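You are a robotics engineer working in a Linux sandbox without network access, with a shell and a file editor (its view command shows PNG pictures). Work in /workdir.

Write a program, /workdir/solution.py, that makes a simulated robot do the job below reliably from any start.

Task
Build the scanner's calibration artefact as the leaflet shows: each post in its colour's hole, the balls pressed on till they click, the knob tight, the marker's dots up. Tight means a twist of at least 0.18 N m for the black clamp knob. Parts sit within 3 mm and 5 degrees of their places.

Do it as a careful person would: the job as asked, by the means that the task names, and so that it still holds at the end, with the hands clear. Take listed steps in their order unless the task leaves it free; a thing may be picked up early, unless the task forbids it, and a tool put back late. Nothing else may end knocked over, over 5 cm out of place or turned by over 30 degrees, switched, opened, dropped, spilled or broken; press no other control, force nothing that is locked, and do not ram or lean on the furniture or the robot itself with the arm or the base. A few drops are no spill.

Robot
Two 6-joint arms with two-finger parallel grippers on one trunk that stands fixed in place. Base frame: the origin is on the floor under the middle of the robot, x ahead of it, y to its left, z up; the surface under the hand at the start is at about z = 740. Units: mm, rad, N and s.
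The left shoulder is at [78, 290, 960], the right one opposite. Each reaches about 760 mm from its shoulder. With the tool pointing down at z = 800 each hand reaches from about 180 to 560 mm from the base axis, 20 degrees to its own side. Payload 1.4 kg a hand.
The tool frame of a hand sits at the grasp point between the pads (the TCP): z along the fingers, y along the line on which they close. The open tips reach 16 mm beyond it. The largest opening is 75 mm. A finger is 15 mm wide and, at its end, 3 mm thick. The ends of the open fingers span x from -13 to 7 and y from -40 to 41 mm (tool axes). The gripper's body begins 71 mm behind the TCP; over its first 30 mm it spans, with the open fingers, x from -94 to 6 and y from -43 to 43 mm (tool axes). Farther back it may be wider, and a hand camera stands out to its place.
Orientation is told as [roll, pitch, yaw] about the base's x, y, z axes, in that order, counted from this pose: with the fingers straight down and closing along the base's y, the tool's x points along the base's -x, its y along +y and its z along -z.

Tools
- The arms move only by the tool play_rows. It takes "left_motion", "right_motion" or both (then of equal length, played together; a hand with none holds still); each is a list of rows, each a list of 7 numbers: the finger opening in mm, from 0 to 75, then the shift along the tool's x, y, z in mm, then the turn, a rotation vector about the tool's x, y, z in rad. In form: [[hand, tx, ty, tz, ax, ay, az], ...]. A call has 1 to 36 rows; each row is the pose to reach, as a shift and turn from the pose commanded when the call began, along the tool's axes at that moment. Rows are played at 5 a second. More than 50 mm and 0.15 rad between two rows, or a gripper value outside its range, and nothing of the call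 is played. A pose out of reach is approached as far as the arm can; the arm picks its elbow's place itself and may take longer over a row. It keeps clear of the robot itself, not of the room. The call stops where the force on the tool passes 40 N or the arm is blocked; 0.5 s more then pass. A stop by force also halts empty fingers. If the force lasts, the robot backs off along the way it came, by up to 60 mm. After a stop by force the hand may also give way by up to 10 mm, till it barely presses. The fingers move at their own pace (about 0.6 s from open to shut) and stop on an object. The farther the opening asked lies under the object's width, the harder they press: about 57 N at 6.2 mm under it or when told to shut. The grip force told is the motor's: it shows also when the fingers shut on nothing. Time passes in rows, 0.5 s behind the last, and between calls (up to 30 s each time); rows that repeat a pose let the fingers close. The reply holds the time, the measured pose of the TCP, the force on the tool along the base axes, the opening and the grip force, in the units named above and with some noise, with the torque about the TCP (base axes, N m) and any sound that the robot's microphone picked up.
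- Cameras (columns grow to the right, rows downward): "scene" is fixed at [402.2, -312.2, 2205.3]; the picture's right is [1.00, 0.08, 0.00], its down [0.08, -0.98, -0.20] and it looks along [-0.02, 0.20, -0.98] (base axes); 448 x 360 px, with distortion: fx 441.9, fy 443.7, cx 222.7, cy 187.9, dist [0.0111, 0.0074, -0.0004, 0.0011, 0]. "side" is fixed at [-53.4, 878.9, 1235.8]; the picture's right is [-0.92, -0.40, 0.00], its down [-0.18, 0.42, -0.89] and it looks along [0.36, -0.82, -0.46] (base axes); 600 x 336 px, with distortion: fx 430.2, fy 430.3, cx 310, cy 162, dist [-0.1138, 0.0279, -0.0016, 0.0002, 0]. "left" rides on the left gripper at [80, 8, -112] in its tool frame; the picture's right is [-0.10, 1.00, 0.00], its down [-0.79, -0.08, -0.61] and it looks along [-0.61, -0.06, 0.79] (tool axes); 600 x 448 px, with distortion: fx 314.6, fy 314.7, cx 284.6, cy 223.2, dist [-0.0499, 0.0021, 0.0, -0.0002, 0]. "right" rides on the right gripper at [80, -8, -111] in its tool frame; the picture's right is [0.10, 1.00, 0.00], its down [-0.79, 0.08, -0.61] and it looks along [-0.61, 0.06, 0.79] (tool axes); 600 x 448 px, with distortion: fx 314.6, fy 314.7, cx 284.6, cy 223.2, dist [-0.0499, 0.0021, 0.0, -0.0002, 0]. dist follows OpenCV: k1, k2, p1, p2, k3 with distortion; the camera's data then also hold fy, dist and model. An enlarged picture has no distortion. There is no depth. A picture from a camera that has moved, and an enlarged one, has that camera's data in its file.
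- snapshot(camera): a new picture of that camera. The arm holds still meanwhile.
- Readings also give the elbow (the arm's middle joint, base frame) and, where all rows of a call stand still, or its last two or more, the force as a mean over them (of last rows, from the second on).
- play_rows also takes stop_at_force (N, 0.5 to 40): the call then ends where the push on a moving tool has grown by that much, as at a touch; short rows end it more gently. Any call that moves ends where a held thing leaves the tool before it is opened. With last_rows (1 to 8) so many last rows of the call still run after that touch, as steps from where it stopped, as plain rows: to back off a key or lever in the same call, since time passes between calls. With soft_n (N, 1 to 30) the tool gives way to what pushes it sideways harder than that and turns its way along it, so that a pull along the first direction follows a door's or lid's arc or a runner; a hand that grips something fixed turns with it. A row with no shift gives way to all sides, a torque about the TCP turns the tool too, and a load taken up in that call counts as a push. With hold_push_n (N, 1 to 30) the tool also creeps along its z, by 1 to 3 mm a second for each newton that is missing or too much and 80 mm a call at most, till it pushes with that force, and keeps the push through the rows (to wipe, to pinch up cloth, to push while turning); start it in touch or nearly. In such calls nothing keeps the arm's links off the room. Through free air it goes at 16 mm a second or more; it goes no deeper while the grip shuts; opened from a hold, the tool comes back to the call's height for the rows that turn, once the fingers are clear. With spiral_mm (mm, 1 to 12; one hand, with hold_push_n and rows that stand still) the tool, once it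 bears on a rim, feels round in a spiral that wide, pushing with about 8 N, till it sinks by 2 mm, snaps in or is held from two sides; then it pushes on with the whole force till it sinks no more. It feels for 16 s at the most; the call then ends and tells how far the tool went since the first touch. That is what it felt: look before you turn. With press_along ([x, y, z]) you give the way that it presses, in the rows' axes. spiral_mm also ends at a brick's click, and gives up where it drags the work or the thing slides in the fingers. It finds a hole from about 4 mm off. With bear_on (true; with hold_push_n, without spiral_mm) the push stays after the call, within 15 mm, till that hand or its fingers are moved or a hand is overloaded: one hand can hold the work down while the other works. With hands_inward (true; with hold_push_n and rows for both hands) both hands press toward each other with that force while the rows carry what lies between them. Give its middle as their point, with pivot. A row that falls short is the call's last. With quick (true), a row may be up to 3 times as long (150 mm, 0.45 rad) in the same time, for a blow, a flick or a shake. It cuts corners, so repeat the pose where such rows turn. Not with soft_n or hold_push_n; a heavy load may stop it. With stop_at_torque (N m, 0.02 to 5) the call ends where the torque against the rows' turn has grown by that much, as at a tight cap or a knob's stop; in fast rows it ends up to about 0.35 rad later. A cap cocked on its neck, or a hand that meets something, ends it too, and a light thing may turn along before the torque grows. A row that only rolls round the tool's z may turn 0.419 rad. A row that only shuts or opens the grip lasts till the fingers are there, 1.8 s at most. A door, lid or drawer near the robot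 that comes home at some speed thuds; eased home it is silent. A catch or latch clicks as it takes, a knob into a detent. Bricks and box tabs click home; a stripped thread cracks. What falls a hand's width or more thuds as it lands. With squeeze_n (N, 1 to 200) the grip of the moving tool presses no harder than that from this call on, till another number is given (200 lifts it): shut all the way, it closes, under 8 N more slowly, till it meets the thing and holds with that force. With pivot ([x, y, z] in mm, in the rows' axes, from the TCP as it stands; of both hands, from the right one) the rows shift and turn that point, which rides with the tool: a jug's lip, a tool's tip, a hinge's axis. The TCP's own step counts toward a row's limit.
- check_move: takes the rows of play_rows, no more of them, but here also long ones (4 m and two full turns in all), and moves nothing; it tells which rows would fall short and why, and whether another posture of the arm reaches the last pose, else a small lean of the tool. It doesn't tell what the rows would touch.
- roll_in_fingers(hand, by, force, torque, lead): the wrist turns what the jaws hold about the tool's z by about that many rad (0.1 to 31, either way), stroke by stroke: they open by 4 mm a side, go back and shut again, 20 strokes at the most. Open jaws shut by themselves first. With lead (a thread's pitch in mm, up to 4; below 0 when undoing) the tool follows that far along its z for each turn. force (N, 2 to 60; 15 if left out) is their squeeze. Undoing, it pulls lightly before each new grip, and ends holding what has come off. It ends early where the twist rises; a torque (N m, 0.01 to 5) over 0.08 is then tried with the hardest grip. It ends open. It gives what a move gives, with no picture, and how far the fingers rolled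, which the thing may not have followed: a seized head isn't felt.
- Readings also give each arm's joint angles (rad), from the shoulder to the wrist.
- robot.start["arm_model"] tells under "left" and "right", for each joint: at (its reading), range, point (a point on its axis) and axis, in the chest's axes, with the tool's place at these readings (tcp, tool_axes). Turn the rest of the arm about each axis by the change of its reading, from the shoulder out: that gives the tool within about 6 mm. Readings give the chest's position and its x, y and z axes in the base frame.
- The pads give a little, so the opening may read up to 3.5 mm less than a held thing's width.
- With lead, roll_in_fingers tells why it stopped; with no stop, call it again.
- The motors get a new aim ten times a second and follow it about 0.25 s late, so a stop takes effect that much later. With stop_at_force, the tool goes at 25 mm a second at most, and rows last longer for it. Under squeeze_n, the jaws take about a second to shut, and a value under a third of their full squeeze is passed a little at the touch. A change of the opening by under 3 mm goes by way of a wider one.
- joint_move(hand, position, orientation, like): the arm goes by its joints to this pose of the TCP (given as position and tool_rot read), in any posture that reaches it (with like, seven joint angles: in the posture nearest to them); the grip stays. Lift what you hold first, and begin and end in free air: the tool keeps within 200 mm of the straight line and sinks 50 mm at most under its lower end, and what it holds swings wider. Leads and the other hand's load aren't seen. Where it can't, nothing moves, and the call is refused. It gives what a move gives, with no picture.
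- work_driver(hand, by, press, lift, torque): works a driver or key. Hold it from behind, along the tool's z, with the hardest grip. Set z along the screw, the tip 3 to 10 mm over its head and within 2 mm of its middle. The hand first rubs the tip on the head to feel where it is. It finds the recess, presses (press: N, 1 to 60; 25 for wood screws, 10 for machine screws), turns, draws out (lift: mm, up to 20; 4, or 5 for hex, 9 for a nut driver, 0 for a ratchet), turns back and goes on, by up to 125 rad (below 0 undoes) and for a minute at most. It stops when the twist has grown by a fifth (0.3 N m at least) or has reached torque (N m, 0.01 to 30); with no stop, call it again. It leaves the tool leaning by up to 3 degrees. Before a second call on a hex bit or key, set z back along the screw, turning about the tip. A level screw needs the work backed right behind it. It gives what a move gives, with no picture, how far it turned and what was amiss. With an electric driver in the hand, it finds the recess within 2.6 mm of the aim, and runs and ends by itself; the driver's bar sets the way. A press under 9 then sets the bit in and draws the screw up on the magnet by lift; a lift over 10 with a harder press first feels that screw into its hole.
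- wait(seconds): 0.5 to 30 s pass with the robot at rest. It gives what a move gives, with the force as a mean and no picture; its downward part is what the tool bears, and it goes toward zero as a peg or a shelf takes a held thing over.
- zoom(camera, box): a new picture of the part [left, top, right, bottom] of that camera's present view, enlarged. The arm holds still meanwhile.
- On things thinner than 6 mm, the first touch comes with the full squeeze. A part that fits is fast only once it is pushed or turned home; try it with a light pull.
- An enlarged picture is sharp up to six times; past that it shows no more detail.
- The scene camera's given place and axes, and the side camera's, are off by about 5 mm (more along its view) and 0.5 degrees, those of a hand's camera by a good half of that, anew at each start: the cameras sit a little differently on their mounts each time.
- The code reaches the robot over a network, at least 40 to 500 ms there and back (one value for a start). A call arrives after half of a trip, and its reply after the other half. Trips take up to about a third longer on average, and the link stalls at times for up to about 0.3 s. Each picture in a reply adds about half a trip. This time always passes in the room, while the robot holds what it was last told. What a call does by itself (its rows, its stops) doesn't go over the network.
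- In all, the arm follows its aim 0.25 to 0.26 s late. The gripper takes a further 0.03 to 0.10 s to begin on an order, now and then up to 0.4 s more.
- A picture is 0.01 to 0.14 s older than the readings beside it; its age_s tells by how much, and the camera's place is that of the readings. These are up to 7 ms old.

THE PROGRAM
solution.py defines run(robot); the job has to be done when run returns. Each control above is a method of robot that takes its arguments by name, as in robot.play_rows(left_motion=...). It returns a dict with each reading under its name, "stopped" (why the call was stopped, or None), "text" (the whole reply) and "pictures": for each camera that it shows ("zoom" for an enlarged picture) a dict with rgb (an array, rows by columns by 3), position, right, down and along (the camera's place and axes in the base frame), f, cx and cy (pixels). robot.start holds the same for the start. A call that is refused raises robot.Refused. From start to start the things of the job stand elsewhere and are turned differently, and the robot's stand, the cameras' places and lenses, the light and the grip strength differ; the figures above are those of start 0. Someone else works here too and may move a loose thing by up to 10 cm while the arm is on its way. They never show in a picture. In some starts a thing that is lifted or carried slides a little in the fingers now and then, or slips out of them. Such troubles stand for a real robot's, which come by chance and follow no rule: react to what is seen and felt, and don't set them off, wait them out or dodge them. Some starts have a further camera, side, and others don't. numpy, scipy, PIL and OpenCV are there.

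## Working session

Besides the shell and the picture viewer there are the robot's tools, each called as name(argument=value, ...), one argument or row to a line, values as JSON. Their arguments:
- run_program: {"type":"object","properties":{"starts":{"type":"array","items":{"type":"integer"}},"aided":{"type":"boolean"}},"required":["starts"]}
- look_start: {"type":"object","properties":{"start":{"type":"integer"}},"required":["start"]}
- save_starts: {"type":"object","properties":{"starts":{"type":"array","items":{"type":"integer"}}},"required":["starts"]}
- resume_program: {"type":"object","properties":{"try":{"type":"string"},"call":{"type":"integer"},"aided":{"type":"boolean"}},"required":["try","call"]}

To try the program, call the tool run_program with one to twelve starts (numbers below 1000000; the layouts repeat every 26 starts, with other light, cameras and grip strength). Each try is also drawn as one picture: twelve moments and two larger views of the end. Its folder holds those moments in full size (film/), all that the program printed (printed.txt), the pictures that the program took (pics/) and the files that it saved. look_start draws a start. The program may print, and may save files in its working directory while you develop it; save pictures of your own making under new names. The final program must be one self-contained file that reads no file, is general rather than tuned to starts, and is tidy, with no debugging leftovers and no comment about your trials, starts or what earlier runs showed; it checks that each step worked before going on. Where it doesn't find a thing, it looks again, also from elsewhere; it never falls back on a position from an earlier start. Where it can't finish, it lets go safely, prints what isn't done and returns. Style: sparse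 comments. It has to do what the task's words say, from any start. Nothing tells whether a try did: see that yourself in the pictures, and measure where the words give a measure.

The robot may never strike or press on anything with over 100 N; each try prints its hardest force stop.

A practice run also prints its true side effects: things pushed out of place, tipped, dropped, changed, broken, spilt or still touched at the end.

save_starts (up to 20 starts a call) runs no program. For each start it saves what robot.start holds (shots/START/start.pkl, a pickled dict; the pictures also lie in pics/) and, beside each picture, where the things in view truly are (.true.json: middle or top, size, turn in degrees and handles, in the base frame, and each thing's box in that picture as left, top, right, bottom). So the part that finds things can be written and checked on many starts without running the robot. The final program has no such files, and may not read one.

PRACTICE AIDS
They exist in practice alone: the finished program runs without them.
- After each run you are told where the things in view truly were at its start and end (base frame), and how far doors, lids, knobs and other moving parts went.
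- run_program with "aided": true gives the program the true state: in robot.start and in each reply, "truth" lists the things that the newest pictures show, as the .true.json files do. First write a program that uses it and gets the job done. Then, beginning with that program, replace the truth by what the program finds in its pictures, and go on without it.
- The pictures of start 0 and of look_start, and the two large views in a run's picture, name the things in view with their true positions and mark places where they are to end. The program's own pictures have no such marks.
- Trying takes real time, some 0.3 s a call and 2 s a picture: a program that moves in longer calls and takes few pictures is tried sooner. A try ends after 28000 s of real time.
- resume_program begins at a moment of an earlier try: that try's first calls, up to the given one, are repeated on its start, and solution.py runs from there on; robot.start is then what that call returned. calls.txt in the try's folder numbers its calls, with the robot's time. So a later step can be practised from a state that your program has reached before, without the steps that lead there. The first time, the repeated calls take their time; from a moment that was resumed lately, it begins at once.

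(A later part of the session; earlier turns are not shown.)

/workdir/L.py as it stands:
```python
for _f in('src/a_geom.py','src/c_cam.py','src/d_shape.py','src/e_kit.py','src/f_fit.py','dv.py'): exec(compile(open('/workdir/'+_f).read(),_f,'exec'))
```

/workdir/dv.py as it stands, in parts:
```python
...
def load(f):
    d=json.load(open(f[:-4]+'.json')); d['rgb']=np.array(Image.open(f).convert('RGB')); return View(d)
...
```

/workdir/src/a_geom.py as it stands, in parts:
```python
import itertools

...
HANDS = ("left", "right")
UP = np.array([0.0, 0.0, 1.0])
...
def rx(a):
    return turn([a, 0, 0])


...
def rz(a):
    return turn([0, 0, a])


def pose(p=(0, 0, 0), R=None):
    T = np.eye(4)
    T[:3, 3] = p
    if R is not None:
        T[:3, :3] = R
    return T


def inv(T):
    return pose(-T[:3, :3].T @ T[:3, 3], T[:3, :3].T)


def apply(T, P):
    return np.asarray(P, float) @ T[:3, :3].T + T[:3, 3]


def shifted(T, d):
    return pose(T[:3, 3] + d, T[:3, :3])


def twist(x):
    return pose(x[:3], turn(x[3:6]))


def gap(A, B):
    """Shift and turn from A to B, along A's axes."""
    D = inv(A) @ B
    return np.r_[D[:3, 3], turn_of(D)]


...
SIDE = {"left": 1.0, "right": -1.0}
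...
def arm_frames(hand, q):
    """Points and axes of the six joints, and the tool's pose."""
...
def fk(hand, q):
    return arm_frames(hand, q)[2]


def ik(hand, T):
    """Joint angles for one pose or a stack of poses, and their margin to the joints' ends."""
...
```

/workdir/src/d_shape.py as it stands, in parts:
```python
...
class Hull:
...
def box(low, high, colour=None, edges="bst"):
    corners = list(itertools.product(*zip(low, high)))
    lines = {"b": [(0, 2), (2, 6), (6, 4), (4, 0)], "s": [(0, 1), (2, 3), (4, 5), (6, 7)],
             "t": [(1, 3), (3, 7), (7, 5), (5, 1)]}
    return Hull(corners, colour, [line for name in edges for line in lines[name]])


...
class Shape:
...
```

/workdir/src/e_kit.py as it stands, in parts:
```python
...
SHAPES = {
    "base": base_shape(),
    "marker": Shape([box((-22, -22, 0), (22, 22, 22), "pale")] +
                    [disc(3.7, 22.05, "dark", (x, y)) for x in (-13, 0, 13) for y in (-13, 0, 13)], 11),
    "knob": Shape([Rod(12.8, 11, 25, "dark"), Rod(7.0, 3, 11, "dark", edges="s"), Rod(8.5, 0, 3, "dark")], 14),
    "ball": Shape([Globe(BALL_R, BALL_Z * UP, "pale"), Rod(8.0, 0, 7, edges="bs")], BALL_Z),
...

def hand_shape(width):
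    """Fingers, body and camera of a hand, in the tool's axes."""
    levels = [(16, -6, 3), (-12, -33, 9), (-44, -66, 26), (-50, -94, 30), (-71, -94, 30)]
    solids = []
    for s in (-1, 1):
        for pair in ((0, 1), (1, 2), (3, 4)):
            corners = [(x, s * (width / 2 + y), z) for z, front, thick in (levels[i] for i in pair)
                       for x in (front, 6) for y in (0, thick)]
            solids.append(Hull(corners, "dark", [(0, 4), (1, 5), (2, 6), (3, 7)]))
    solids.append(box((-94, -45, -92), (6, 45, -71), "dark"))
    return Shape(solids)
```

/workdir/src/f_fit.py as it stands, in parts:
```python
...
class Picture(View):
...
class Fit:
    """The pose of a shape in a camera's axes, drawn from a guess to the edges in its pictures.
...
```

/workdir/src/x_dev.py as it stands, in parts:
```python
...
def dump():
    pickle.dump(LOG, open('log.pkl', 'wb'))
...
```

View /workdir/v/a.png

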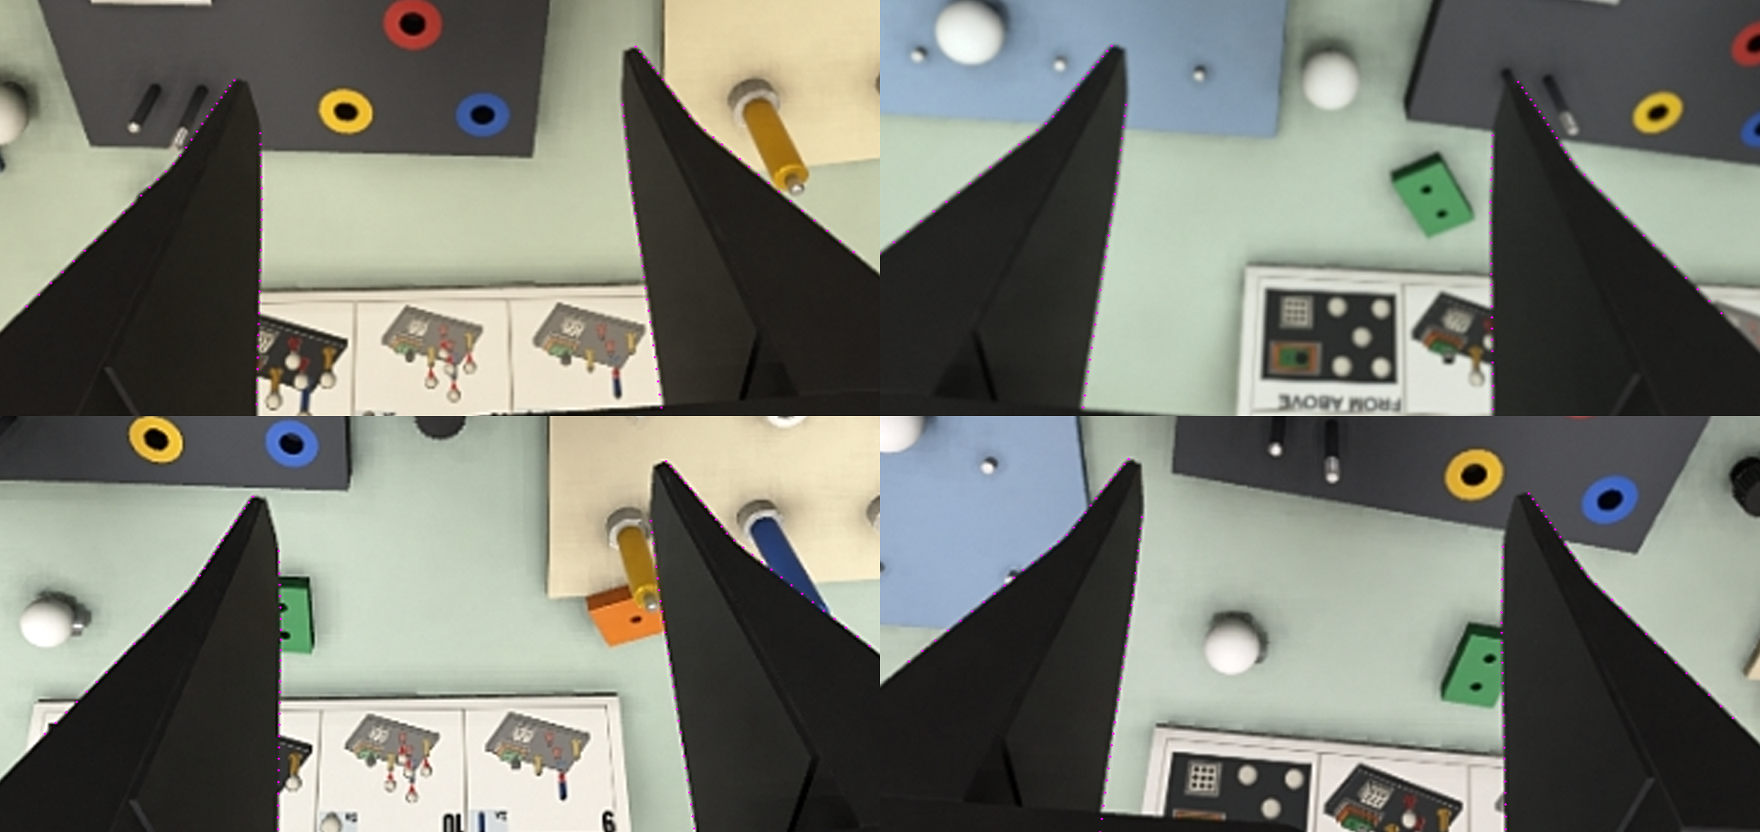

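```bash
cd /workdir; python3 - <<'E'
s=open('src/e_kit.py').read()
i=s.index('def hand_shape')
s=s[:i]+'''FINGER = ((16, -7, 1.7), (4, -17.5, 4.1), (-10, -26.6, 6.3), (-28, -38, 13.55), (-43, -49, 19.9))


def finger_piece(width, side, levels, lines):
    return Hull([(x, side * (width / 2 + 0.25 + y), z) for z, front, thick in levels
                 for x in (front, 6) for y in (0, thick)], "dark", lines)


def finger_shape(width):
    return Shape([finger_piece(width, side, pair, [(0, 4), (3, 7)])
                  for side in (-1, 1) for pair in zip(FINGER, FINGER[1:])])


@functools.lru_cache(None)
def hand_shape(width):
    """The fingers and the gripper's body, in the tool's axes."""
    pieces = [(FINGER[0], FINGER[1], FINGER[2]), (FINGER[2], (-43, -52, 20)), ((-41, -70, 21), (-52, -94, 27), (-71, -94, 27))]
    lines = [(0, 4), (1, 5), (2, 6), (3, 7)]
    return Shape([finger_piece(width, side, levels, lines) for side in (-1, 1) for levels in pieces] +
                 [box((-94, -45, -92), (6, 45, -66), "dark")])


def nominal_mount(hand):
    return pose((80, 8 * SIDE[hand], -111.6), rz(np.radians(90 + 5.6 * SIDE[hand])) @ rx(np.radians(-37.78)))
'''
open('src/e_kit.py','w').write(s)
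s=open('src/a_geom.py').read().replace('import itertools','import functools\nimport itertools');open('src/a_geom.py','w').write(s)
E
cat > m11.py <<'E'
exec(open('L.py').read())
cal=pickle.load(open('cal.pkl','rb')); out={}
for run,(B,rec) in cal.items():
    B=shifted(B,[0,0,4]); s=pickle.load(open(f'shots/{run[-1]}/start.pkl','rb'))
    for h in HANDS:
        ms=[]
        for r in [r for r in rec if r['hand']==h][:6]:
            ms.append(Fit([Picture(r['pic'],r['cast'])],finger_shape(75),inv(nominal_mount(h)),[2]*3+[.004]*3,search=5).T)
        d=np.array([gap(inv(nominal_mount(h)),m) for m in ms]); print(run,h,d.mean(0)*[1,1,1,57,57,57],d.std(0)[:3])
        H=inv(nominal_mount(h))@twist(np.median(d,0)); R=[]; off=np.eye(4)
        for r in rec:
            if r['hand']!=h: continue
            p=Picture(r['pic'],r['cast']); oth=[(hand_shape(75),H)]
            best=None
            for G in(r['fit'],H@inv(r['Tr']@off)@B):
                f=Fit([p],SHAPES['base'],G,[15]*3+[.08]*3,oth,search=20); f=Fit([p],SHAPES['base'],f.T,[15]*3+[.08]*3,oth)
                if best is None or f.support>best.support: best=f
            if best.support>0.6: off=inv(r['Tr'])@B@inv(best.T)@H
            R.append(dict(q=ik(h,r['Tr'])[0],q_=r['q'],qc=r['qc'],dq=r['dq'],X=inv(H)@best.T,support=best.support,force=r['force'],torque=r['torque']))
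        print([round(r['support'],2) for r in R])
        out[run,h]=(B,R)
pickle.dump(out,open('cal2.pkl','wb'))
E
python3 m11.py
cat > m12.py <<'E'
exec(open('L.py').read())
cal=pickle.load(open('cal2.pkl','rb'))
def grav(h,q):
    pts,ax,T=arm_frames(h,q)
    ms=[((pts[1]+pts[2])/2,1.4,1),((pts[2]+pts[3])/2,1.0,2),(pts[3],0.4,3),(pts[4],0.4,4),(apply(T,[-38,0,-95]),0.7,5)]
    return np.array([sum(m*9.81*np.cross(c-pts[j],-UP)@ax[j] for c,m,k in ms if k>=j)/1000 for j in range(6)])
for use in('o','ob','obg','obgm','obgms'):
  for (run,h),(B,R) in cal.items():
    R=[r for r in R if r['support']>0.6]
    def res(x,raw=False):
        o=[]
        for r in R:
            q=r['q_']; lag=np.clip((q-r['qc'])/np.radians([.3,.8,.6,.5,.5,.6]),-1,1); g=grav(h,q)
            qq=q+x[:6]+x[6:12]*lag*('b' in use)+x[12:18]*g*('g' in use)+x[27:33]*np.tanh(g/0.1)*('s' in use)
            T=fk(h,qq)@twist(x[21:27]*('m' in use)); Bx=B@pose([x[18],x[19],0],rz(x[20]))
            e=gap(T,Bx@inv(r['X'])); o.append(e*[1,1,1,57.3,57.3,57.3])
        o=np.array(o)
        return o if raw else np.r_[(o/[.5,.5,.5,.15,.15,.15]).ravel(),x/np.r_[[.05]*6,[.005]*6,[.005]*6,.4,.4,.005,[1.]*3,[.03]*3,[.005]*6]]
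    s=optimize.least_squares(res,np.zeros(33),x_scale='jac'); x=s.x; d=np.degrees
    print(use,run[-1],h[0],'rms',res(x,1).std(0),'off',d(x[:6]),'\n     back',d(x[6:12]),'sag',d(x[12:18]),'mount',x[21:24],d(x[24:27]),'sgn',d(x[27:33])) if use in('obg','obgms') else print(use,run[-1],h[0],'rms',res(x,1).std(0))
E
python3 m12.py
```

```text
007_start3 left [-1.18  1.67  0.16  0.08 -0.11 -0.07] [0.01 0.01 0.06]
[0.78, 0.79, 0.75, 0.86, 0.85, 0.86, 0.85, 0.85, 0.78, 0.78, 0.78, 0.81, 0.77, 0.77, 0.77, 0.77, 0.85, 0.86, 0.84, 0.76]
007_start3 right [ 0.92 -1.91 -2.    0.07  0.11  0.05] [0.05 0.01 0.1 ]
[0.76, 0.81, 0.77, 0.83, 0.89, 0.87, 0.88, 0.89, 0.81, 0.84, 0.77, 0.63, 0.85, 0.87, 0.85, 0.87, 0.78, 0.81, 0.75, 0.85]
007_start5 left [ 1.4  -0.57 -2.72  0.05  0.1  -0.07] [0.03 0.03 0.03]
[0.82, 0.83, 0.91, 0.81, 0.88, 0.89, 0.79, 0.86, 0.81, 0.84, 0.86, 0.89, 0.86, 0.78, 0.83, 0.79, 0.9, 0.76, 0.84, 0.83]
007_start5 right [ 0.45 -0.76  1.08 -0.04  0.02  0.07] [0.08 0.03 0.24]
[0.79, 0.82, 0.77, 0.8, 0.65, 0.69, 0.66, 0.68, 0.84, 0.78, 0.83, 0.74, 0.9, 0.9, 0.9, 0.9, 0.59, 0.79, 0.71, 0.82]
o 3 l rms [0.99 0.95 0.8  0.12 0.12 0.22]
o 3 r rms [0.98 0.45 0.92 0.18 0.16 0.22]
o 5 l rms [1.55 1.32 1.14 0.2  0.19 0.16]
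o 5 r rms [1.61 1.69 1.3  0.23 0.25 0.13]
ob 3 l rms [0.9  0.75 0.67 0.12 0.09 0.2 ]
ob 3 r rms [0.6  0.39 0.85 0.18 0.15 0.18]
ob 5 l rms [0.88 1.29 0.83 0.21 0.13 0.11]
ob 5 r rms [1.32 1.27 0.88 0.24 0.16 0.13]
obg 3 l rms [0.86 0.73 0.67 0.11 0.09 0.2 ] off [-0.44 -0.76  0.92 -1.32 -0.64  1.8 ] 
     back [ 0.12  0.06 -0.02  0.03  0.12  0.05] sag [ 0.    0.02  0.2   0.09  0.59 -0.  ] mount [0. 0. 0.] [0. 0. 0.] sgn [0. 0. 0. 0. 0. 0.]
obg 3 r rms [0.56 0.39 0.76 0.16 0.16 0.18] off [ 0.95 -0.94 -0.03 -1.84  1.62 -0.2 ] 
     back [0.1  0.07 0.04 0.02 0.01 0.01] sag [-0.    0.05  0.27  0.37  0.16 -0.  ] mount [0. 0. 0.] [0. 0. 0.] sgn [0. 0. 0. 0. 0. 0.]
obg 5 l rms [0.82 1.   0.42 0.22 0.17 0.11] off [-1.17  3.81 -2.46  4.37  1.13 -0.18] 
     back [ 0.2   0.09 -0.04  0.11  0.11  0.07] sag [ 0.   -0.12 -0.09  1.19 -0.68 -0.  ] mount [0. 0. 0.] [0. 0. 0.] sgn [0. 0. 0. 0. 0. 0.]
obg 5 r rms [1.04 1.08 0.68 0.24 0.23 0.12] off [-2.45  3.73 -2.21  5.84 -1.37  0.29] 
     back [0.25 0.11 0.01 0.12 0.09 0.12] sag [-0.   -0.12 -0.23  1.07 -0.61  0.  ] mount [0. 0. 0.] [0. 0. 0.] sgn [0. 0. 0. 0. 0. 0.]
obgm 3 l rms [0.56 0.53 0.75 0.11 0.09 0.21]
obgm 3 r rms [0.37 0.4  0.72 0.12 0.1  0.15]
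obgm 5 l rms [1.04 0.91 0.42 0.18 0.16 0.12]
obgm 5 r rms [1.1  0.99 0.65 0.2  0.24 0.13]
obgms 3 l rms [0.57 0.47 0.74 0.11 0.1  0.21] off [-0.38 -0.92  1.02 -1.01 -0.68  1.61] 
     back [ 0.15  0.07 -0.    0.02  0.07  0.07] sag [-0.    0.04  0.11  0.01 -0.01 -0.  ] mount [ 1.48 -0.08  0.71] [-0.12  0.01 -0.4 ] sgn [-0.   -0.01  0.01 -0.01  0.18 -0.01]
obgms 3 r rms [0.34 0.43 0.72 0.12 0.1  0.15] off [ 0.97 -1.27 -0.16 -1.6   1.69 -0.64] 
     back [0.19 0.07 0.05 0.04 0.09 0.05] sag [ 0.    0.07  0.28  0.44  0.04 -0.  ] mount [ 1.47 -0.12  1.05] [-0.27 -0.38  0.04] sgn [-0.   -0.01 -0.    0.08  0.12 -0.01]
obgms 5 l rms [1.   0.74 0.4  0.2  0.19 0.12] off [-1.21  4.83 -2.61  4.23  1.15 -0.34] 
     back [ 0.23  0.1  -0.03  0.11  0.16  0.08] sag [-0.   -0.17 -0.13 -0.09 -0.08 -0.  ] mount [ 0.58 -0.07 -2.86] [ 0.1  -0.29  0.28] sgn [-0.    0.05 -0.03  0.31 -0.29 -0.02]
obgms 5 r rms [1.04 0.84 0.64 0.23 0.27 0.13] off [-2.44  3.97 -3.26  5.87 -1.25 -0.17] 
     back [ 0.29  0.1  -0.02  0.11  0.18  0.12] sag [ 0.   -0.12 -0.06  0.44 -0.07  0.  ] mount [ 0.55 -0.07 -0.57] [-0.22 -0.08  0.09] sgn [ 0.    0.04 -0.03  0.33 -0.3   0.01]
```

```bash
cd /workdir && ls && wc -l src/* && cat build.sh && cat src/a_geom.py src/c_cam.py
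```

```text
L.py
__pycache__
build.sh
cal.pkl
cal2.pkl
dv.py
k0.py
k1.py
m0.py
m1.py
m10.py
m11.py
m12.py
m2.py
m3.py
m4.py
m5.py
m6.py
m7.py
m8.py
m9.py
mont.py
pics
runs
shots
solution.py
src
start0
tab.py
v
  160 src/a_geom.py
   44 src/b_arm0.py
   36 src/c_cam.py
  141 src/d_shape.py
   38 src/e1.py
   25 src/e2.py
   35 src/e3.py
   31 src/e4.py
   76 src/e_kit.py
  180 src/f_fit.py
   29 src/x_dev.py
  795 total
#!/bin/sh
cd /workdir/src; cat "$@" > ../solution.py; cd ..; python3 -m py_compile solution.py
import functools
import itertools

import cv2
import numpy as np
from scipy import ndimage, optimize
from scipy.spatial import ConvexHull
from scipy.spatial.transform import Rotation

HANDS = ("left", "right")
UP = np.array([0.0, 0.0, 1.0])
DOWN = np.diag([-1.0, 1.0, -1.0])


def unit(v):
    v = np.asarray(v, float)
    return v / np.maximum(np.linalg.norm(v, axis=-1, keepdims=True), 1e-12)


def norm(v):
    return float(np.linalg.norm(v))


def wrap(a, period=2 * np.pi):
    return (a + period / 2) % period - period / 2


def turn(v):
    return cv2.Rodrigues(np.asarray(v, float))[0]


def turn_of(R):
    return Rotation.from_matrix(R[:3, :3]).as_rotvec()


def rx(a):
    return turn([a, 0, 0])


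def ry(a):
    return turn([0, a, 0])


def rz(a):
    return turn([0, 0, a])


def pose(p=(0, 0, 0), R=None):
    T = np.eye(4)
    T[:3, 3] = p
    if R is not None:
        T[:3, :3] = R
    return T


def inv(T):
    return pose(-T[:3, :3].T @ T[:3, 3], T[:3, :3].T)


def apply(T, P):
    return np.asarray(P, float) @ T[:3, :3].T + T[:3, 3]


def shifted(T, d):
    return pose(T[:3, 3] + d, T[:3, :3])


def twist(x):
    return pose(x[:3], turn(x[3:6]))


def gap(A, B):
    """Shift and turn from A to B, along A's axes."""
    D = inv(A) @ B
    return np.r_[D[:3, 3], turn_of(D)]


def between(A, B, t):
    return A @ twist(gap(A, B) * t)


def swing(a, b):
    """The least rotation that takes direction a to b."""
    a, b = unit(a), unit(b)
    c = np.cross(a, b)
    if norm(c) < 1e-9:
        return np.eye(3) if a @ b > 0 else turn(np.pi * unit(np.cross(a, [0.6, 0.8, 0.1])))
    return turn(unit(c) * np.arctan2(norm(c), a @ b))


def angle(a, b):
    return float(np.arccos(np.clip(unit(a) @ unit(b), -1, 1)))


def heading(T):
    return float(np.arctan2(T[1, 0], T[0, 0]))


def tool_axes(yaw, lean=0.0, side=0.0):
    """Fingers down, leaning forward by lean about their closing line."""
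    return rz(yaw) @ ry(-lean) @ rx(side) @ DOWN


# Arm: yaw, three pitch joints, a sideways joint and a roll.

SIDE = {"left": 1.0, "right": -1.0}
UPPER, FORE, FORE_BEND, WRIST = 264.0, 252.24, 0.2402, 74.0
WRIST_IN_TOOL = np.array([-44.0, 0.0, -166.3])
Q_LOW = np.array([-2.583, -1.536, 0.24, -1.536, 0.035, -2.059])
Q_HIGH = np.array([3.019, 2.059, 3.054, 1.536, 3.107, 2.059])


def arm_frames(hand, q):
    """Points and axes of the six joints, and the tool's pose."""
    s = SIDE[hand]
    R = rz(-s * q[0])
    foot = np.array([60.0, 300.0 * s, 960.0])
    shoulder = foot + 20 * R[:, 0]
    elbow = shoulder + R @ ry(q[1]) @ [0, 0, UPPER]
    knuckle = elbow + R @ ry(q[1] + q[2] - FORE_BEND) @ [0, 0, FORE]
    R4 = R @ ry(q[1] + q[2] + q[3] - np.pi)
    wrist = knuckle - WRIST * R4[:, 2]
    R5 = R4 @ rx(s * (q[4] - np.pi / 2))
    tool = R5 @ rz(s * q[5]) @ DOWN
    points = np.array([foot, shoulder, elbow, knuckle, wrist, wrist])
    axes = np.array([-s * UP, R[:, 1], R[:, 1], R[:, 1], s * R4[:, 0], s * R5[:, 2]])
    return points, axes, pose(wrist - tool @ WRIST_IN_TOOL, tool)


def fk(hand, q):
    return arm_frames(hand, q)[2]


def ik(hand, T):
    """Joint angles for one pose or a stack of poses, and their margin to the joints' ends."""
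    s = SIDE[hand]
    R = T[..., :3, :3]
    w = T[..., :3, 3] + R @ WRIST_IN_TOOL - [60.0, 300.0 * s, 960.0]
    yaw = np.arctan2(w[..., 1], w[..., 0])
    c, n = np.cos(yaw)[..., None], np.sin(yaw)[..., None]
    M = R @ DOWN
    row0, row1 = c * M[..., 0, :] + n * M[..., 1, :], c * M[..., 1, :] - n * M[..., 0, :]
    pitch = np.arctan2(row0[..., 2], M[..., 2, 2])
    side = -np.arcsin(np.clip(row1[..., 2], -1, 1))
    roll = np.arctan2(row1[..., 0], row1[..., 1])
    dr = np.hypot(w[..., 0], w[..., 1]) + WRIST * np.sin(pitch) - 20
    dz = w[..., 2] + WRIST * np.cos(pitch)
    cosine = (dr ** 2 + dz ** 2 - UPPER ** 2 - FORE ** 2) / (2 * UPPER * FORE)
    bend = np.arccos(np.clip(cosine, -1, 1))
    q1 = np.arctan2(dr, dz) - np.arctan2(FORE * np.sin(bend), UPPER + FORE * np.cos(bend))
    q2 = bend + FORE_BEND
    q = np.stack([-s * yaw, q1, q2, pitch + np.pi - q1 - q2, s * side + np.pi / 2, s * roll], -1)
    room = np.minimum(q - Q_LOW, Q_HIGH - q)
    room[..., 2] = np.minimum((bend - 0.3) / 2 - np.maximum(cosine - 1, 0), Q_HIGH[2] - q2)
    return q, room.min(-1)


def jacobian(hand, q):
    points, axes, T = arm_frames(hand, q)
    return np.vstack([np.cross(axes, T[:3, 3] - points).T, axes.T])


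class View:
    """A picture with its lens; points are given in the camera's own axes."""

    def __init__(self, data):
        self.rgb = np.ascontiguousarray(data["rgb"])
        self.f = np.array([data["f"], data.get("fy", data["f"])], float)
        self.c = np.array([data["cx"], data["cy"]], float)
        self.dist = np.array(data.get("dist", np.zeros(5)), float)
        self.T = pose(data["position"], Rotation.from_matrix(
            np.array([data["right"], data["down"], data["along"]]).T).as_matrix())
        self.size = np.array(self.rgb.shape[1::-1])

    def pixel(self, P):
        P = np.asarray(P, float)
        n = np.clip(P[..., :2] / np.maximum(P[..., 2:], 1e-3), -2.0, 2.0)
        if self.dist.any():
            k1, k2, p1, p2, k3 = self.dist
            x, y = n[..., 0], n[..., 1]
            r = x * x + y * y
            g = 1 + r * (k1 + r * (k2 + r * k3))
            n = np.stack([x * g + 2 * p1 * x * y + p2 * (r + 2 * x * x),
                          y * g + p1 * (r + 2 * y * y) + 2 * p2 * x * y], -1)
        return n * self.f + self.c

    def ray(self, uv):
        uv = np.asarray(uv, float)
        d = np.concatenate([(uv - self.c) / self.f, np.ones(uv.shape[:-1] + (1,))], -1)
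        if self.dist.any():
            for _ in range(6):
                d[..., :2] += (uv - self.pixel(d)) / self.f
        return d

    def inside(self, uv, edge=0.0):
        return ((uv >= edge) & (uv <= self.size - 1 - edge)).all(-1)
```

```bash
cd /workdir && cat src/d_shape.py src/e_kit.py src/f_fit.py
```

```text
def steps(a, b, step):
    n = max(2, int(round(norm(np.subtract(b, a)) / step)))
    return np.linspace(a, b, 2 * n + 1)[1::2]


class Hull:
    def __init__(self, corners, colour=None, lines=()):
        self.corners, self.colour = np.array(corners, float), colour
        self.planes = np.unique(ConvexHull(self.corners).equations.round(5), axis=0)
        self.lines = [(self.corners[i], self.corners[j]) for i, j in lines]

    def distance(self, P):
        return (P @ self.planes[:, :3].T + self.planes[:, 3]).max(-1)

    def cut(self, eye, rays, grow=0.0):
        return clip_rays(self.planes, eye, rays, grow)

    def outline(self, eye, step):
        runs = [(steps(a, b, step), unit(b - a)) for a, b in self.lines]
        return [(P, np.broadcast_to(d, P.shape)) for P, d in runs]

    def skin(self):
        return np.vstack([self.corners] + [steps(a, b, 8.0) for a, b in self.lines])


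class Rod:
    """An upright cylinder; edges names its drawn edges: bottom, side, top."""

    def __init__(self, radius, low, high, colour=None, at=(0, 0), edges="bst"):
        self.radius, self.low, self.high, self.colour, self.edges = radius, low, high, colour, edges
        self.at = np.array([*at, 0.0])
        self.planes = np.array([[0, 0, -1.0, low], [0, 0, 1.0, -high]])

    def distance(self, P):
        d = np.linalg.norm((P - self.at)[..., :2], axis=-1) - self.radius
        return np.maximum(d, np.maximum(self.low - P[..., 2], P[..., 2] - self.high))

    def cut(self, eye, rays, grow=0.0):
        a, b = clip_rays(self.planes, eye, rays, grow)
        c, d = clip_round((eye - self.at)[:2], rays[:, :2], self.radius + grow)
        return np.maximum(a, c), np.minimum(b, d)

    def outline(self, eye, step):
        runs = [circle(self.at + z * UP, UP, self.radius, step)
                for z, name in ((self.low, "b"), (self.high, "t")) if name in self.edges]
        e = (eye - self.at)[:2]
        if "s" in self.edges and norm(e) > 1.2 * self.radius:
            for s in (-1, 1):
                a = np.arctan2(e[1], e[0]) + s * np.arccos(self.radius / norm(e))
                foot = self.at + self.radius * np.array([np.cos(a), np.sin(a), 0])
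                P = steps(foot + self.low * UP, foot + self.high * UP, step)
                runs.append((P, np.broadcast_to(UP, P.shape)))
        return runs

    def skin(self):
        levels = np.linspace(self.low, self.high, 2 + int((self.high - self.low) / 8))
        return np.vstack([circle(self.at + z * UP, UP, self.radius, 6.0, 8)[0] for z in levels])


class Globe:
    def __init__(self, radius, at, colour=None):
        self.radius, self.at, self.colour = radius, np.array(at, float), colour

    def distance(self, P):
        return np.linalg.norm(P - self.at, axis=-1) - self.radius

    def cut(self, eye, rays, grow=0.0):
        return clip_round(eye - self.at, rays, self.radius + grow)

    def outline(self, eye, step):
        e = eye - self.at
        k = (self.radius / norm(e)) ** 2
        return [circle(self.at + k * e, e, self.radius * np.sqrt(1 - k), step)]

    def skin(self):
        z = np.linspace(-1, 1, 70)
        a = 2.4 * np.arange(70)
        return self.at + self.radius * np.c_[np.sqrt(1 - z * z) * np.cos(a), np.sqrt(1 - z * z) * np.sin(a), z]


def circle(at, axis, radius, step, least=12):
    a = np.linspace(0, 2 * np.pi, max(least, int(2 * np.pi * radius / step)), endpoint=False)[:, None]
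    u, v = swing(UP, axis).T[:2]
    return at + radius * (np.cos(a) * u + np.sin(a) * v), np.cos(a) * v - np.sin(a) * u


def clip_rays(planes, eye, rays, grow):
    speed = rays @ planes[:, :3].T
    speed[np.abs(speed) < 1e-9] = 1e-9
    t = (grow - planes[:, :3] @ eye - planes[:, 3]) / speed
    return np.where(speed < 0, t, -np.inf).max(1), np.where(speed > 0, t, np.inf).min(1)


def clip_round(eye, rays, radius):
    a, b = (rays * rays).sum(1) + 1e-12, rays @ eye
    root = b * b - a * (eye @ eye - radius ** 2)
    half = np.sqrt(np.maximum(root, 0))
    return np.where(root > 0, (-b - half) / a, np.inf), (-b + half) / a


def box(low, high, colour=None, edges="bst"):
    corners = list(itertools.product(*zip(low, high)))
    lines = {"b": [(0, 2), (2, 6), (6, 4), (4, 0)], "s": [(0, 1), (2, 3), (4, 5), (6, 7)],
             "t": [(1, 3), (3, 7), (7, 5), (5, 1)]}
    return Hull(corners, colour, [line for name in edges for line in lines[name]])


def disc(radius, z, colour, at):
    return Rod(radius, z - 0.5, z, colour, at, "t")


class Shape:
    def __init__(self, solids, middle=0.0):
        self.solids, self.middle = solids, middle * UP
        self.skin = np.vstack([s.skin() for s in solids])
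        self.reach = np.linalg.norm(self.skin - self.middle, axis=1).max()

    def distance(self, P):
        return np.min([s.distance(P) for s in self.solids], 0)

    def first_hit(self, eye, P, grow=0.0):
        """Where the rays to P first meet the shape (1 is at P), and on which solid."""
        cuts = [s.cut(eye, P - eye, grow) for s in self.solids]
        t = np.array([np.where((a < b) & (b > 0), a, np.inf) for a, b in cuts])
        return t.min(0), t.argmin(0)

    def edges(self, eye, step):
        """Edge points seen from eye, the way across each, and the colours on its two sides."""
        runs = [run for s in self.solids for run in s.outline(eye, step)]
        P, along = np.vstack([r[0] for r in runs]), np.vstack([r[1] for r in runs])
        across = np.cross(along, unit(P - eye))
        keep = (self.first_hit(eye, P, -0.2)[0] > 1) & (np.linalg.norm(across, axis=1) > 0.25)
        P, along, across = P[keep], along[keep], unit(across[keep])
        names = np.array([s.colour or "" for s in self.solids] + [""])
        sides = []
        for s in (-0.6, 0.6):
            t, i = self.first_hit(eye, P + s * across)
            sides.append(names[np.where(np.isfinite(t), i, -1)])
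        return P, along, across, sides


# The kit, in mm. A part's origin is the middle of its underside, the base's the middle of its top.

TABLE_Z, PLATE, TRAY = 740.0, 20.0, 8.0
HOLES = (("red", (-57.0, 0.0)), ("red", (-12.0, -52.0)), ("yellow", (-22.0, 52.0)),
         ("yellow", (-92.0, -52.0)), ("blue", (-92.0, 52.0)))
STUD, PIN, FRAME = (50.0, 40.0), (74.0, 40.0), (62.0, -40.0)
STUD_TOP, PIN_TOP = 50.0, 34.0
BLOCKS = {"grey": (88.0, 54.0), "orange": (72.0, 44.0), "green": (56.0, 34.0)}
POSTS = {"red": 52.0, "yellow": 74.0, "blue": 96.0}
THICK, SPIGOT, TIP = 12.0, 13.0, 9.0
BALL_R, BALL_Z = 16.0, 20.0


def base_shape(ring=13.5, hole=6.1, outer=28.1, inner=23.0, high=7.0):
    solids = [box((-120, -80, -PLATE), (120, 80, 0), "dark")]
    for colour, at in HOLES:
        solids += [disc(ring, 0.1, colour, at), disc(hole, 0.15, "dark", at)]
    x, y = FRAME
    for k in range(4):
        R = rz(k * np.pi / 2)
        corners = [R @ [u, v * u, z] + [x, y, 0] for z in (0, high) for u in (inner, outer) for v in (-1, 1)]
        solids.append(Hull(corners, None, [(6, 7)]))
    solids += [Rod(2.8, 0, STUD_TOP, None, STUD, ""), Rod(2.9, 0, PIN_TOP, None, PIN, "")]
    return Shape(solids)


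def block_shape(colour):
    a, b = np.divide(BLOCKS[colour], 2)
    tint = "pale" if colour == "grey" else colour
    return Shape([box((-a, -b, 0), (a, b, THICK), tint)] +
                 [disc(3.5, THICK + 0.05, None, (x, 0)) for x in (-12, 12)], THICK / 2)


def post_shape(colour):
    top = POSTS[colour]
    return Shape([Rod(8.0, SPIGOT, top - TIP, colour), Rod(6.0, 0, SPIGOT, edges="s"),
                  Rod(3.5, top - TIP, top - 1, edges="s")], top / 2)


SHAPES = {
    "base": base_shape(),
    "marker": Shape([box((-22, -22, 0), (22, 22, 22), "pale")] +
                    [disc(3.7, 22.05, "dark", (x, y)) for x in (-13, 0, 13) for y in (-13, 0, 13)], 11),
    "knob": Shape([Rod(12.8, 11, 25, "dark"), Rod(7.0, 3, 11, "dark", edges="s"), Rod(8.5, 0, 3, "dark")], 14),
    "ball": Shape([Globe(BALL_R, BALL_Z * UP, "pale"), Rod(8.0, 0, 7, edges="bs")], BALL_Z),
    **{colour + " block": block_shape(colour) for colour in BLOCKS},
    **{colour + " post": post_shape(colour) for colour in POSTS},
}


FINGER = ((16, -7, 1.7), (4, -17.5, 4.1), (-10, -26.6, 6.3), (-28, -38, 13.55), (-43, -49, 19.9))


def finger_piece(width, side, levels, lines):
    return Hull([(x, side * (width / 2 + 0.25 + y), z) for z, front, thick in levels
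                 for x in (front, 6) for y in (0, thick)], "dark", lines)


def finger_shape(width):
    return Shape([finger_piece(width, side, pair, [(0, 4), (3, 7)])
                  for side in (-1, 1) for pair in zip(FINGER, FINGER[1:])])


@functools.lru_cache(None)
def hand_shape(width):
    """The fingers and the gripper's body, in the tool's axes."""
    pieces = [(FINGER[0], FINGER[1], FINGER[2]), (FINGER[2], (-43, -52, 20)), ((-41, -70, 21), (-52, -94, 27), (-71, -94, 27))]
    lines = [(0, 4), (1, 5), (2, 6), (3, 7)]
    return Shape([finger_piece(width, side, levels, lines) for side in (-1, 1) for levels in pieces] +
                 [box((-94, -45, -92), (6, 45, -66), "dark")])


def nominal_mount(hand):
    return pose((80, 8 * SIDE[hand], -111.6), rz(np.radians(90 + 5.6 * SIDE[hand])) @ rx(np.radians(-37.78)))


# Pictures: colours, and fitting a shape's edges to them.

HUES = {"red": -8.0, "orange": -53.0, "yellow": -76.0, "green": -143.0, "blue": 128.0}
TABLE_TINT = np.array([-0.06, -0.075])


def ramp(x, low, high):
    return np.clip((x - low) / (high - low), 0, 1)


def chroma(rgb):
    L = np.log(rgb.astype(np.float32) + 8)
    return np.stack([L[..., 0] - L[..., 1], L[..., 2] - L[..., 1]], -1)


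def colour_cast(rgb):
    """A camera's colour cast, from the pale green of the table."""
    px = rgb.reshape(-1, 3)
    c = chroma(px[(px.min(1) > 70) & (px.max(1) < 245)])
    c = c[(c.sum(1) < -0.07) & (c[:, 0] < 0.06)]
    counts, a, b = np.histogram2d(*c.T, bins=60, range=[[-0.4, 0.2], [-0.45, 0.15]])
    i, j = np.unravel_index(ndimage.gaussian_filter(counts, 1.2).argmax(), counts.shape)
    return np.array([a[i], b[j]]) + 0.005 - TABLE_TINT


def colour_map(rgb, cast, name):
    """How much each pixel looks like the named colour, from 0 to 1."""
    c = chroma(rgb) - cast.astype(np.float32)
    strength, level = np.hypot(c[..., 0], c[..., 1]), rgb.mean(-1)
    if name == "dark":
        return ramp(level, 115, 70) * ramp(strength, 0.5, 0.3)
    if name == "pale":
        return ramp(level, 55, 95) * ramp(strength, 0.1, 0.035)
    off = np.abs(wrap(np.degrees(np.arctan2(c[..., 1], c[..., 0])) - HUES[name], 360.0))
    return ramp(strength, 0.22, 0.6) * ramp(off, 32, 14) * ramp(rgb.max(-1), 15, 35)


def sample(image, uv):
    uv = uv.astype(np.float32)
    return cv2.remap(image, uv[..., 0], uv[..., 1], cv2.INTER_LINEAR, borderMode=cv2.BORDER_REPLICATE)


class Picture(View):
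    def __init__(self, data, cast):
        super().__init__(data)
        self.cast, self.maps = cast, {}
        self.smooth = cv2.GaussianBlur(self.rgb.astype(np.float32), (0, 0), 0.8)

    def colour(self, name):
        if name not in self.maps:
            self.maps[name] = colour_map(self.smooth, self.cast, name).astype(np.float32)
        return self.maps[name]

    def grain(self):
        """Edge direction at each pixel, as a vector at twice its angle, at most 1 long."""
        if "grain" not in self.maps:
            gx, gy = (cv2.Sobel(self.smooth, -1, i, 1 - i) / 8 for i in (1, 0))
            v = np.dstack([(gx * gx - gy * gy).mean(-1), 2 * (gx * gy).mean(-1)])
            floor = (1.5 + 0.015 * self.smooth.mean(-1)) ** 2
            self.maps["grain"] = v / (np.linalg.norm(v, axis=-1) + floor)[..., None]
        return self.maps["grain"]


class Trace:
    """The edges of a shape at pose T (camera axes) as a picture should show them."""

    def __init__(self, picture, shape, T, others, pixels=5.0):
        self.picture = picture
        self.scale = picture.f[0] / max(norm(apply(T, shape.middle)), 60.0)
        P, along, across, sides = shape.edges(inv(T)[:3, 3], max(pixels / self.scale, shape.reach / 40))
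        Q = apply(T, P)
        keep = picture.inside(picture.pixel(Q), 4) & (Q[:, 2] > 30)
        for other, S in others:
            back = inv(S)
            for s in (-1.2, 1.2):
                keep &= other.first_hit(back[:3, 3], apply(back @ T, P + s * across))[0] > 0.99
        self.P, self.sides = P[keep], [side[keep] for side in sides]
        self.uv = picture.pixel(Q[keep])
        tangent = unit(picture.pixel(apply(T, self.P + 0.1 * along[keep])) - self.uv)
        normal = tangent[:, ::-1] * [1, -1]
        sign = ((picture.pixel(apply(T, self.P + 0.1 * across[keep])) - self.uv) * normal).sum(1)
        self.normal = normal * np.sign(sign)[:, None]
        self.outer = self.sides[0] != self.sides[1]

    def colour_terms(self):
        for name in set(self.sides[0]) | set(self.sides[1]):
            sign = (self.sides[1] == name) * 1.0 - (self.sides[0] == name)
            if name and sign.any():
                yield name, sign

    def shifts(self, reach):
        """Score of each shift of the whole trace in the picture, and those shifts."""
        stride = max(1.0, reach / 20)
        axis = np.arange(-reach, reach + 0.1, stride)
        grid = np.stack(np.meshgrid(axis, axis), -1).reshape(-1, 2)
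        blur = max(stride, 0.7 * self.scale, 1.0)
        pick = slice(None, None, 1 + len(self.uv) // 160)
        uv, n = self.uv[pick, None] + grid, self.normal[pick]
        double = np.c_[n[:, 0] ** 2 - n[:, 1] ** 2, 2 * n[:, 0] * n[:, 1]]
        score = (sample(cv2.GaussianBlur(self.picture.grain(), (0, 0), blur), uv) * double[:, None]).sum((0, 2))
        for name, sign in self.colour_terms():
            image = cv2.GaussianBlur(self.picture.colour(name), (0, 0), blur * 0.7)
            d = 1.5 * blur * n[:, None]
            score += 0.7 * sign[pick] @ (sample(image, uv + d) - sample(image, uv - d))
        return score / len(n), grid

    def peaks(self, reach, count=4):
        """Offsets and strengths of the best edges found across each point."""
        t = np.arange(-int(reach) - 4, int(reach) + 5.0)
        uv = self.uv[:, None] + t[:, None] * self.normal[:, None]
        line = sample(self.picture.smooth, uv)
        slope = np.sqrt((((line[:, 2:] - line[:, :-2]) / 2) ** 2).mean(-1))[:, 2:-2]
        hint = np.zeros(slope.shape)
        for name, sign in self.colour_terms():
            m = sample(self.picture.colour(name), uv)
            hint += sign[:, None] * (m[:, 6:] - m[:, :-6])
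        floor = 1.0 + 0.012 * line.mean(-1)[:, 3:-3]
        strength = slope / (slope + floor) * np.where(self.outer[:, None], 0.55 + 0.45 * np.clip(hint * 1.5, -1, 1), 0.7)
        a, b, c = slope[:, :-2], slope[:, 1:-1], slope[:, 2:]
        strength = np.where((b > a) & (b >= c), strength[:, 1:-1], 0)
        offset = t[4:-4] + 0.5 * (a - c) / np.minimum(a - 2 * b + c, -1e-6)
        best = np.argsort(-strength, 1)[:, :count]
        return np.take_along_axis(offset, best, 1).clip(-reach - 1, reach + 1), np.take_along_axis(strength, best, 1)


class Fit:
    """The pose of a shape in a camera's axes, drawn from a guess to the edges in its pictures.

    sigma is the guess's doubt (shift and turn, along the shape's axes, about its middle); others hide it.
    """

    def __init__(self, pictures, shape, guess, sigma, others=(), search=0.0):
        self.pictures, self.shape, self.others = pictures, shape, others
        self.middle = pose(shape.middle)
        self.guess, self.T = guess, guess
        self.prior = np.diag(np.asarray(sigma, float) ** -2) if np.ndim(sigma) == 1 else np.linalg.inv(sigma)
        self.support, self.count, self.info = 0.0, 0, self.prior
        if search:
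            self.shift(search)
        for reach in (3.0, 1.5, 0.6, 0.0):
            self.settle(reach)

    def shift(self, search):
        trace = Trace(self.pictures[0], self.shape, self.T, self.others)
        if len(trace.P) > 8:
            reach = search * trace.scale
            score, grid = trace.shifts(reach)
            d = grid[np.argmax(score - 0.03 * (grid ** 2).sum(1) / reach ** 2)]
            mid = trace.uv.mean(0)
            self.T = pose(R=swing(trace.picture.ray(mid), trace.picture.ray(mid + d))) @ self.T

    def moved(self, x):
        return self.T @ self.middle @ twist(x) @ inv(self.middle)

    def settle(self, reach):
        rows = []
        for picture in self.pictures:
            trace = Trace(picture, self.shape, self.T, self.others)
            if len(trace.P) > 3:
                slopes = [((picture.pixel(apply(self.moved(x), trace.P)) - trace.uv) * trace.normal).sum(1) / x.sum()
                          for x in np.diag([0.01] * 3 + [1e-4] * 3)]
                pixels = max(reach * trace.scale, 2.5)
                rows.append((np.array(slopes).T, *trace.peaks(pixels), np.full(len(trace.P), pixels)))
        if not rows:
            self.support, self.count = 0.0, 0
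            return
        J, offset, strength, pixels = (np.concatenate(r) for r in zip(*rows))
        away = gap(self.guess @ self.middle, self.T @ self.middle)
        x, each = np.zeros(6), np.arange(len(J))
        for share in (0.8, 0.6, 0.45, 0.35, 0.3, 0.3):
            spread = share * pixels
            weight = strength * np.exp(-0.5 * ((offset - (J @ x)[:, None]) / spread[:, None]) ** 2)
            best = weight.argmax(1)
            w = weight[each, best] ** 2 / spread ** 2 * 0.5
            self.info = J.T @ (J * w[:, None]) + self.prior
            x = np.linalg.solve(self.info, J.T @ (w * offset[each, best]) - self.prior @ away)
        self.T = self.moved(x)
        self.support, self.count = float(weight[each, best].mean()), len(J)
```

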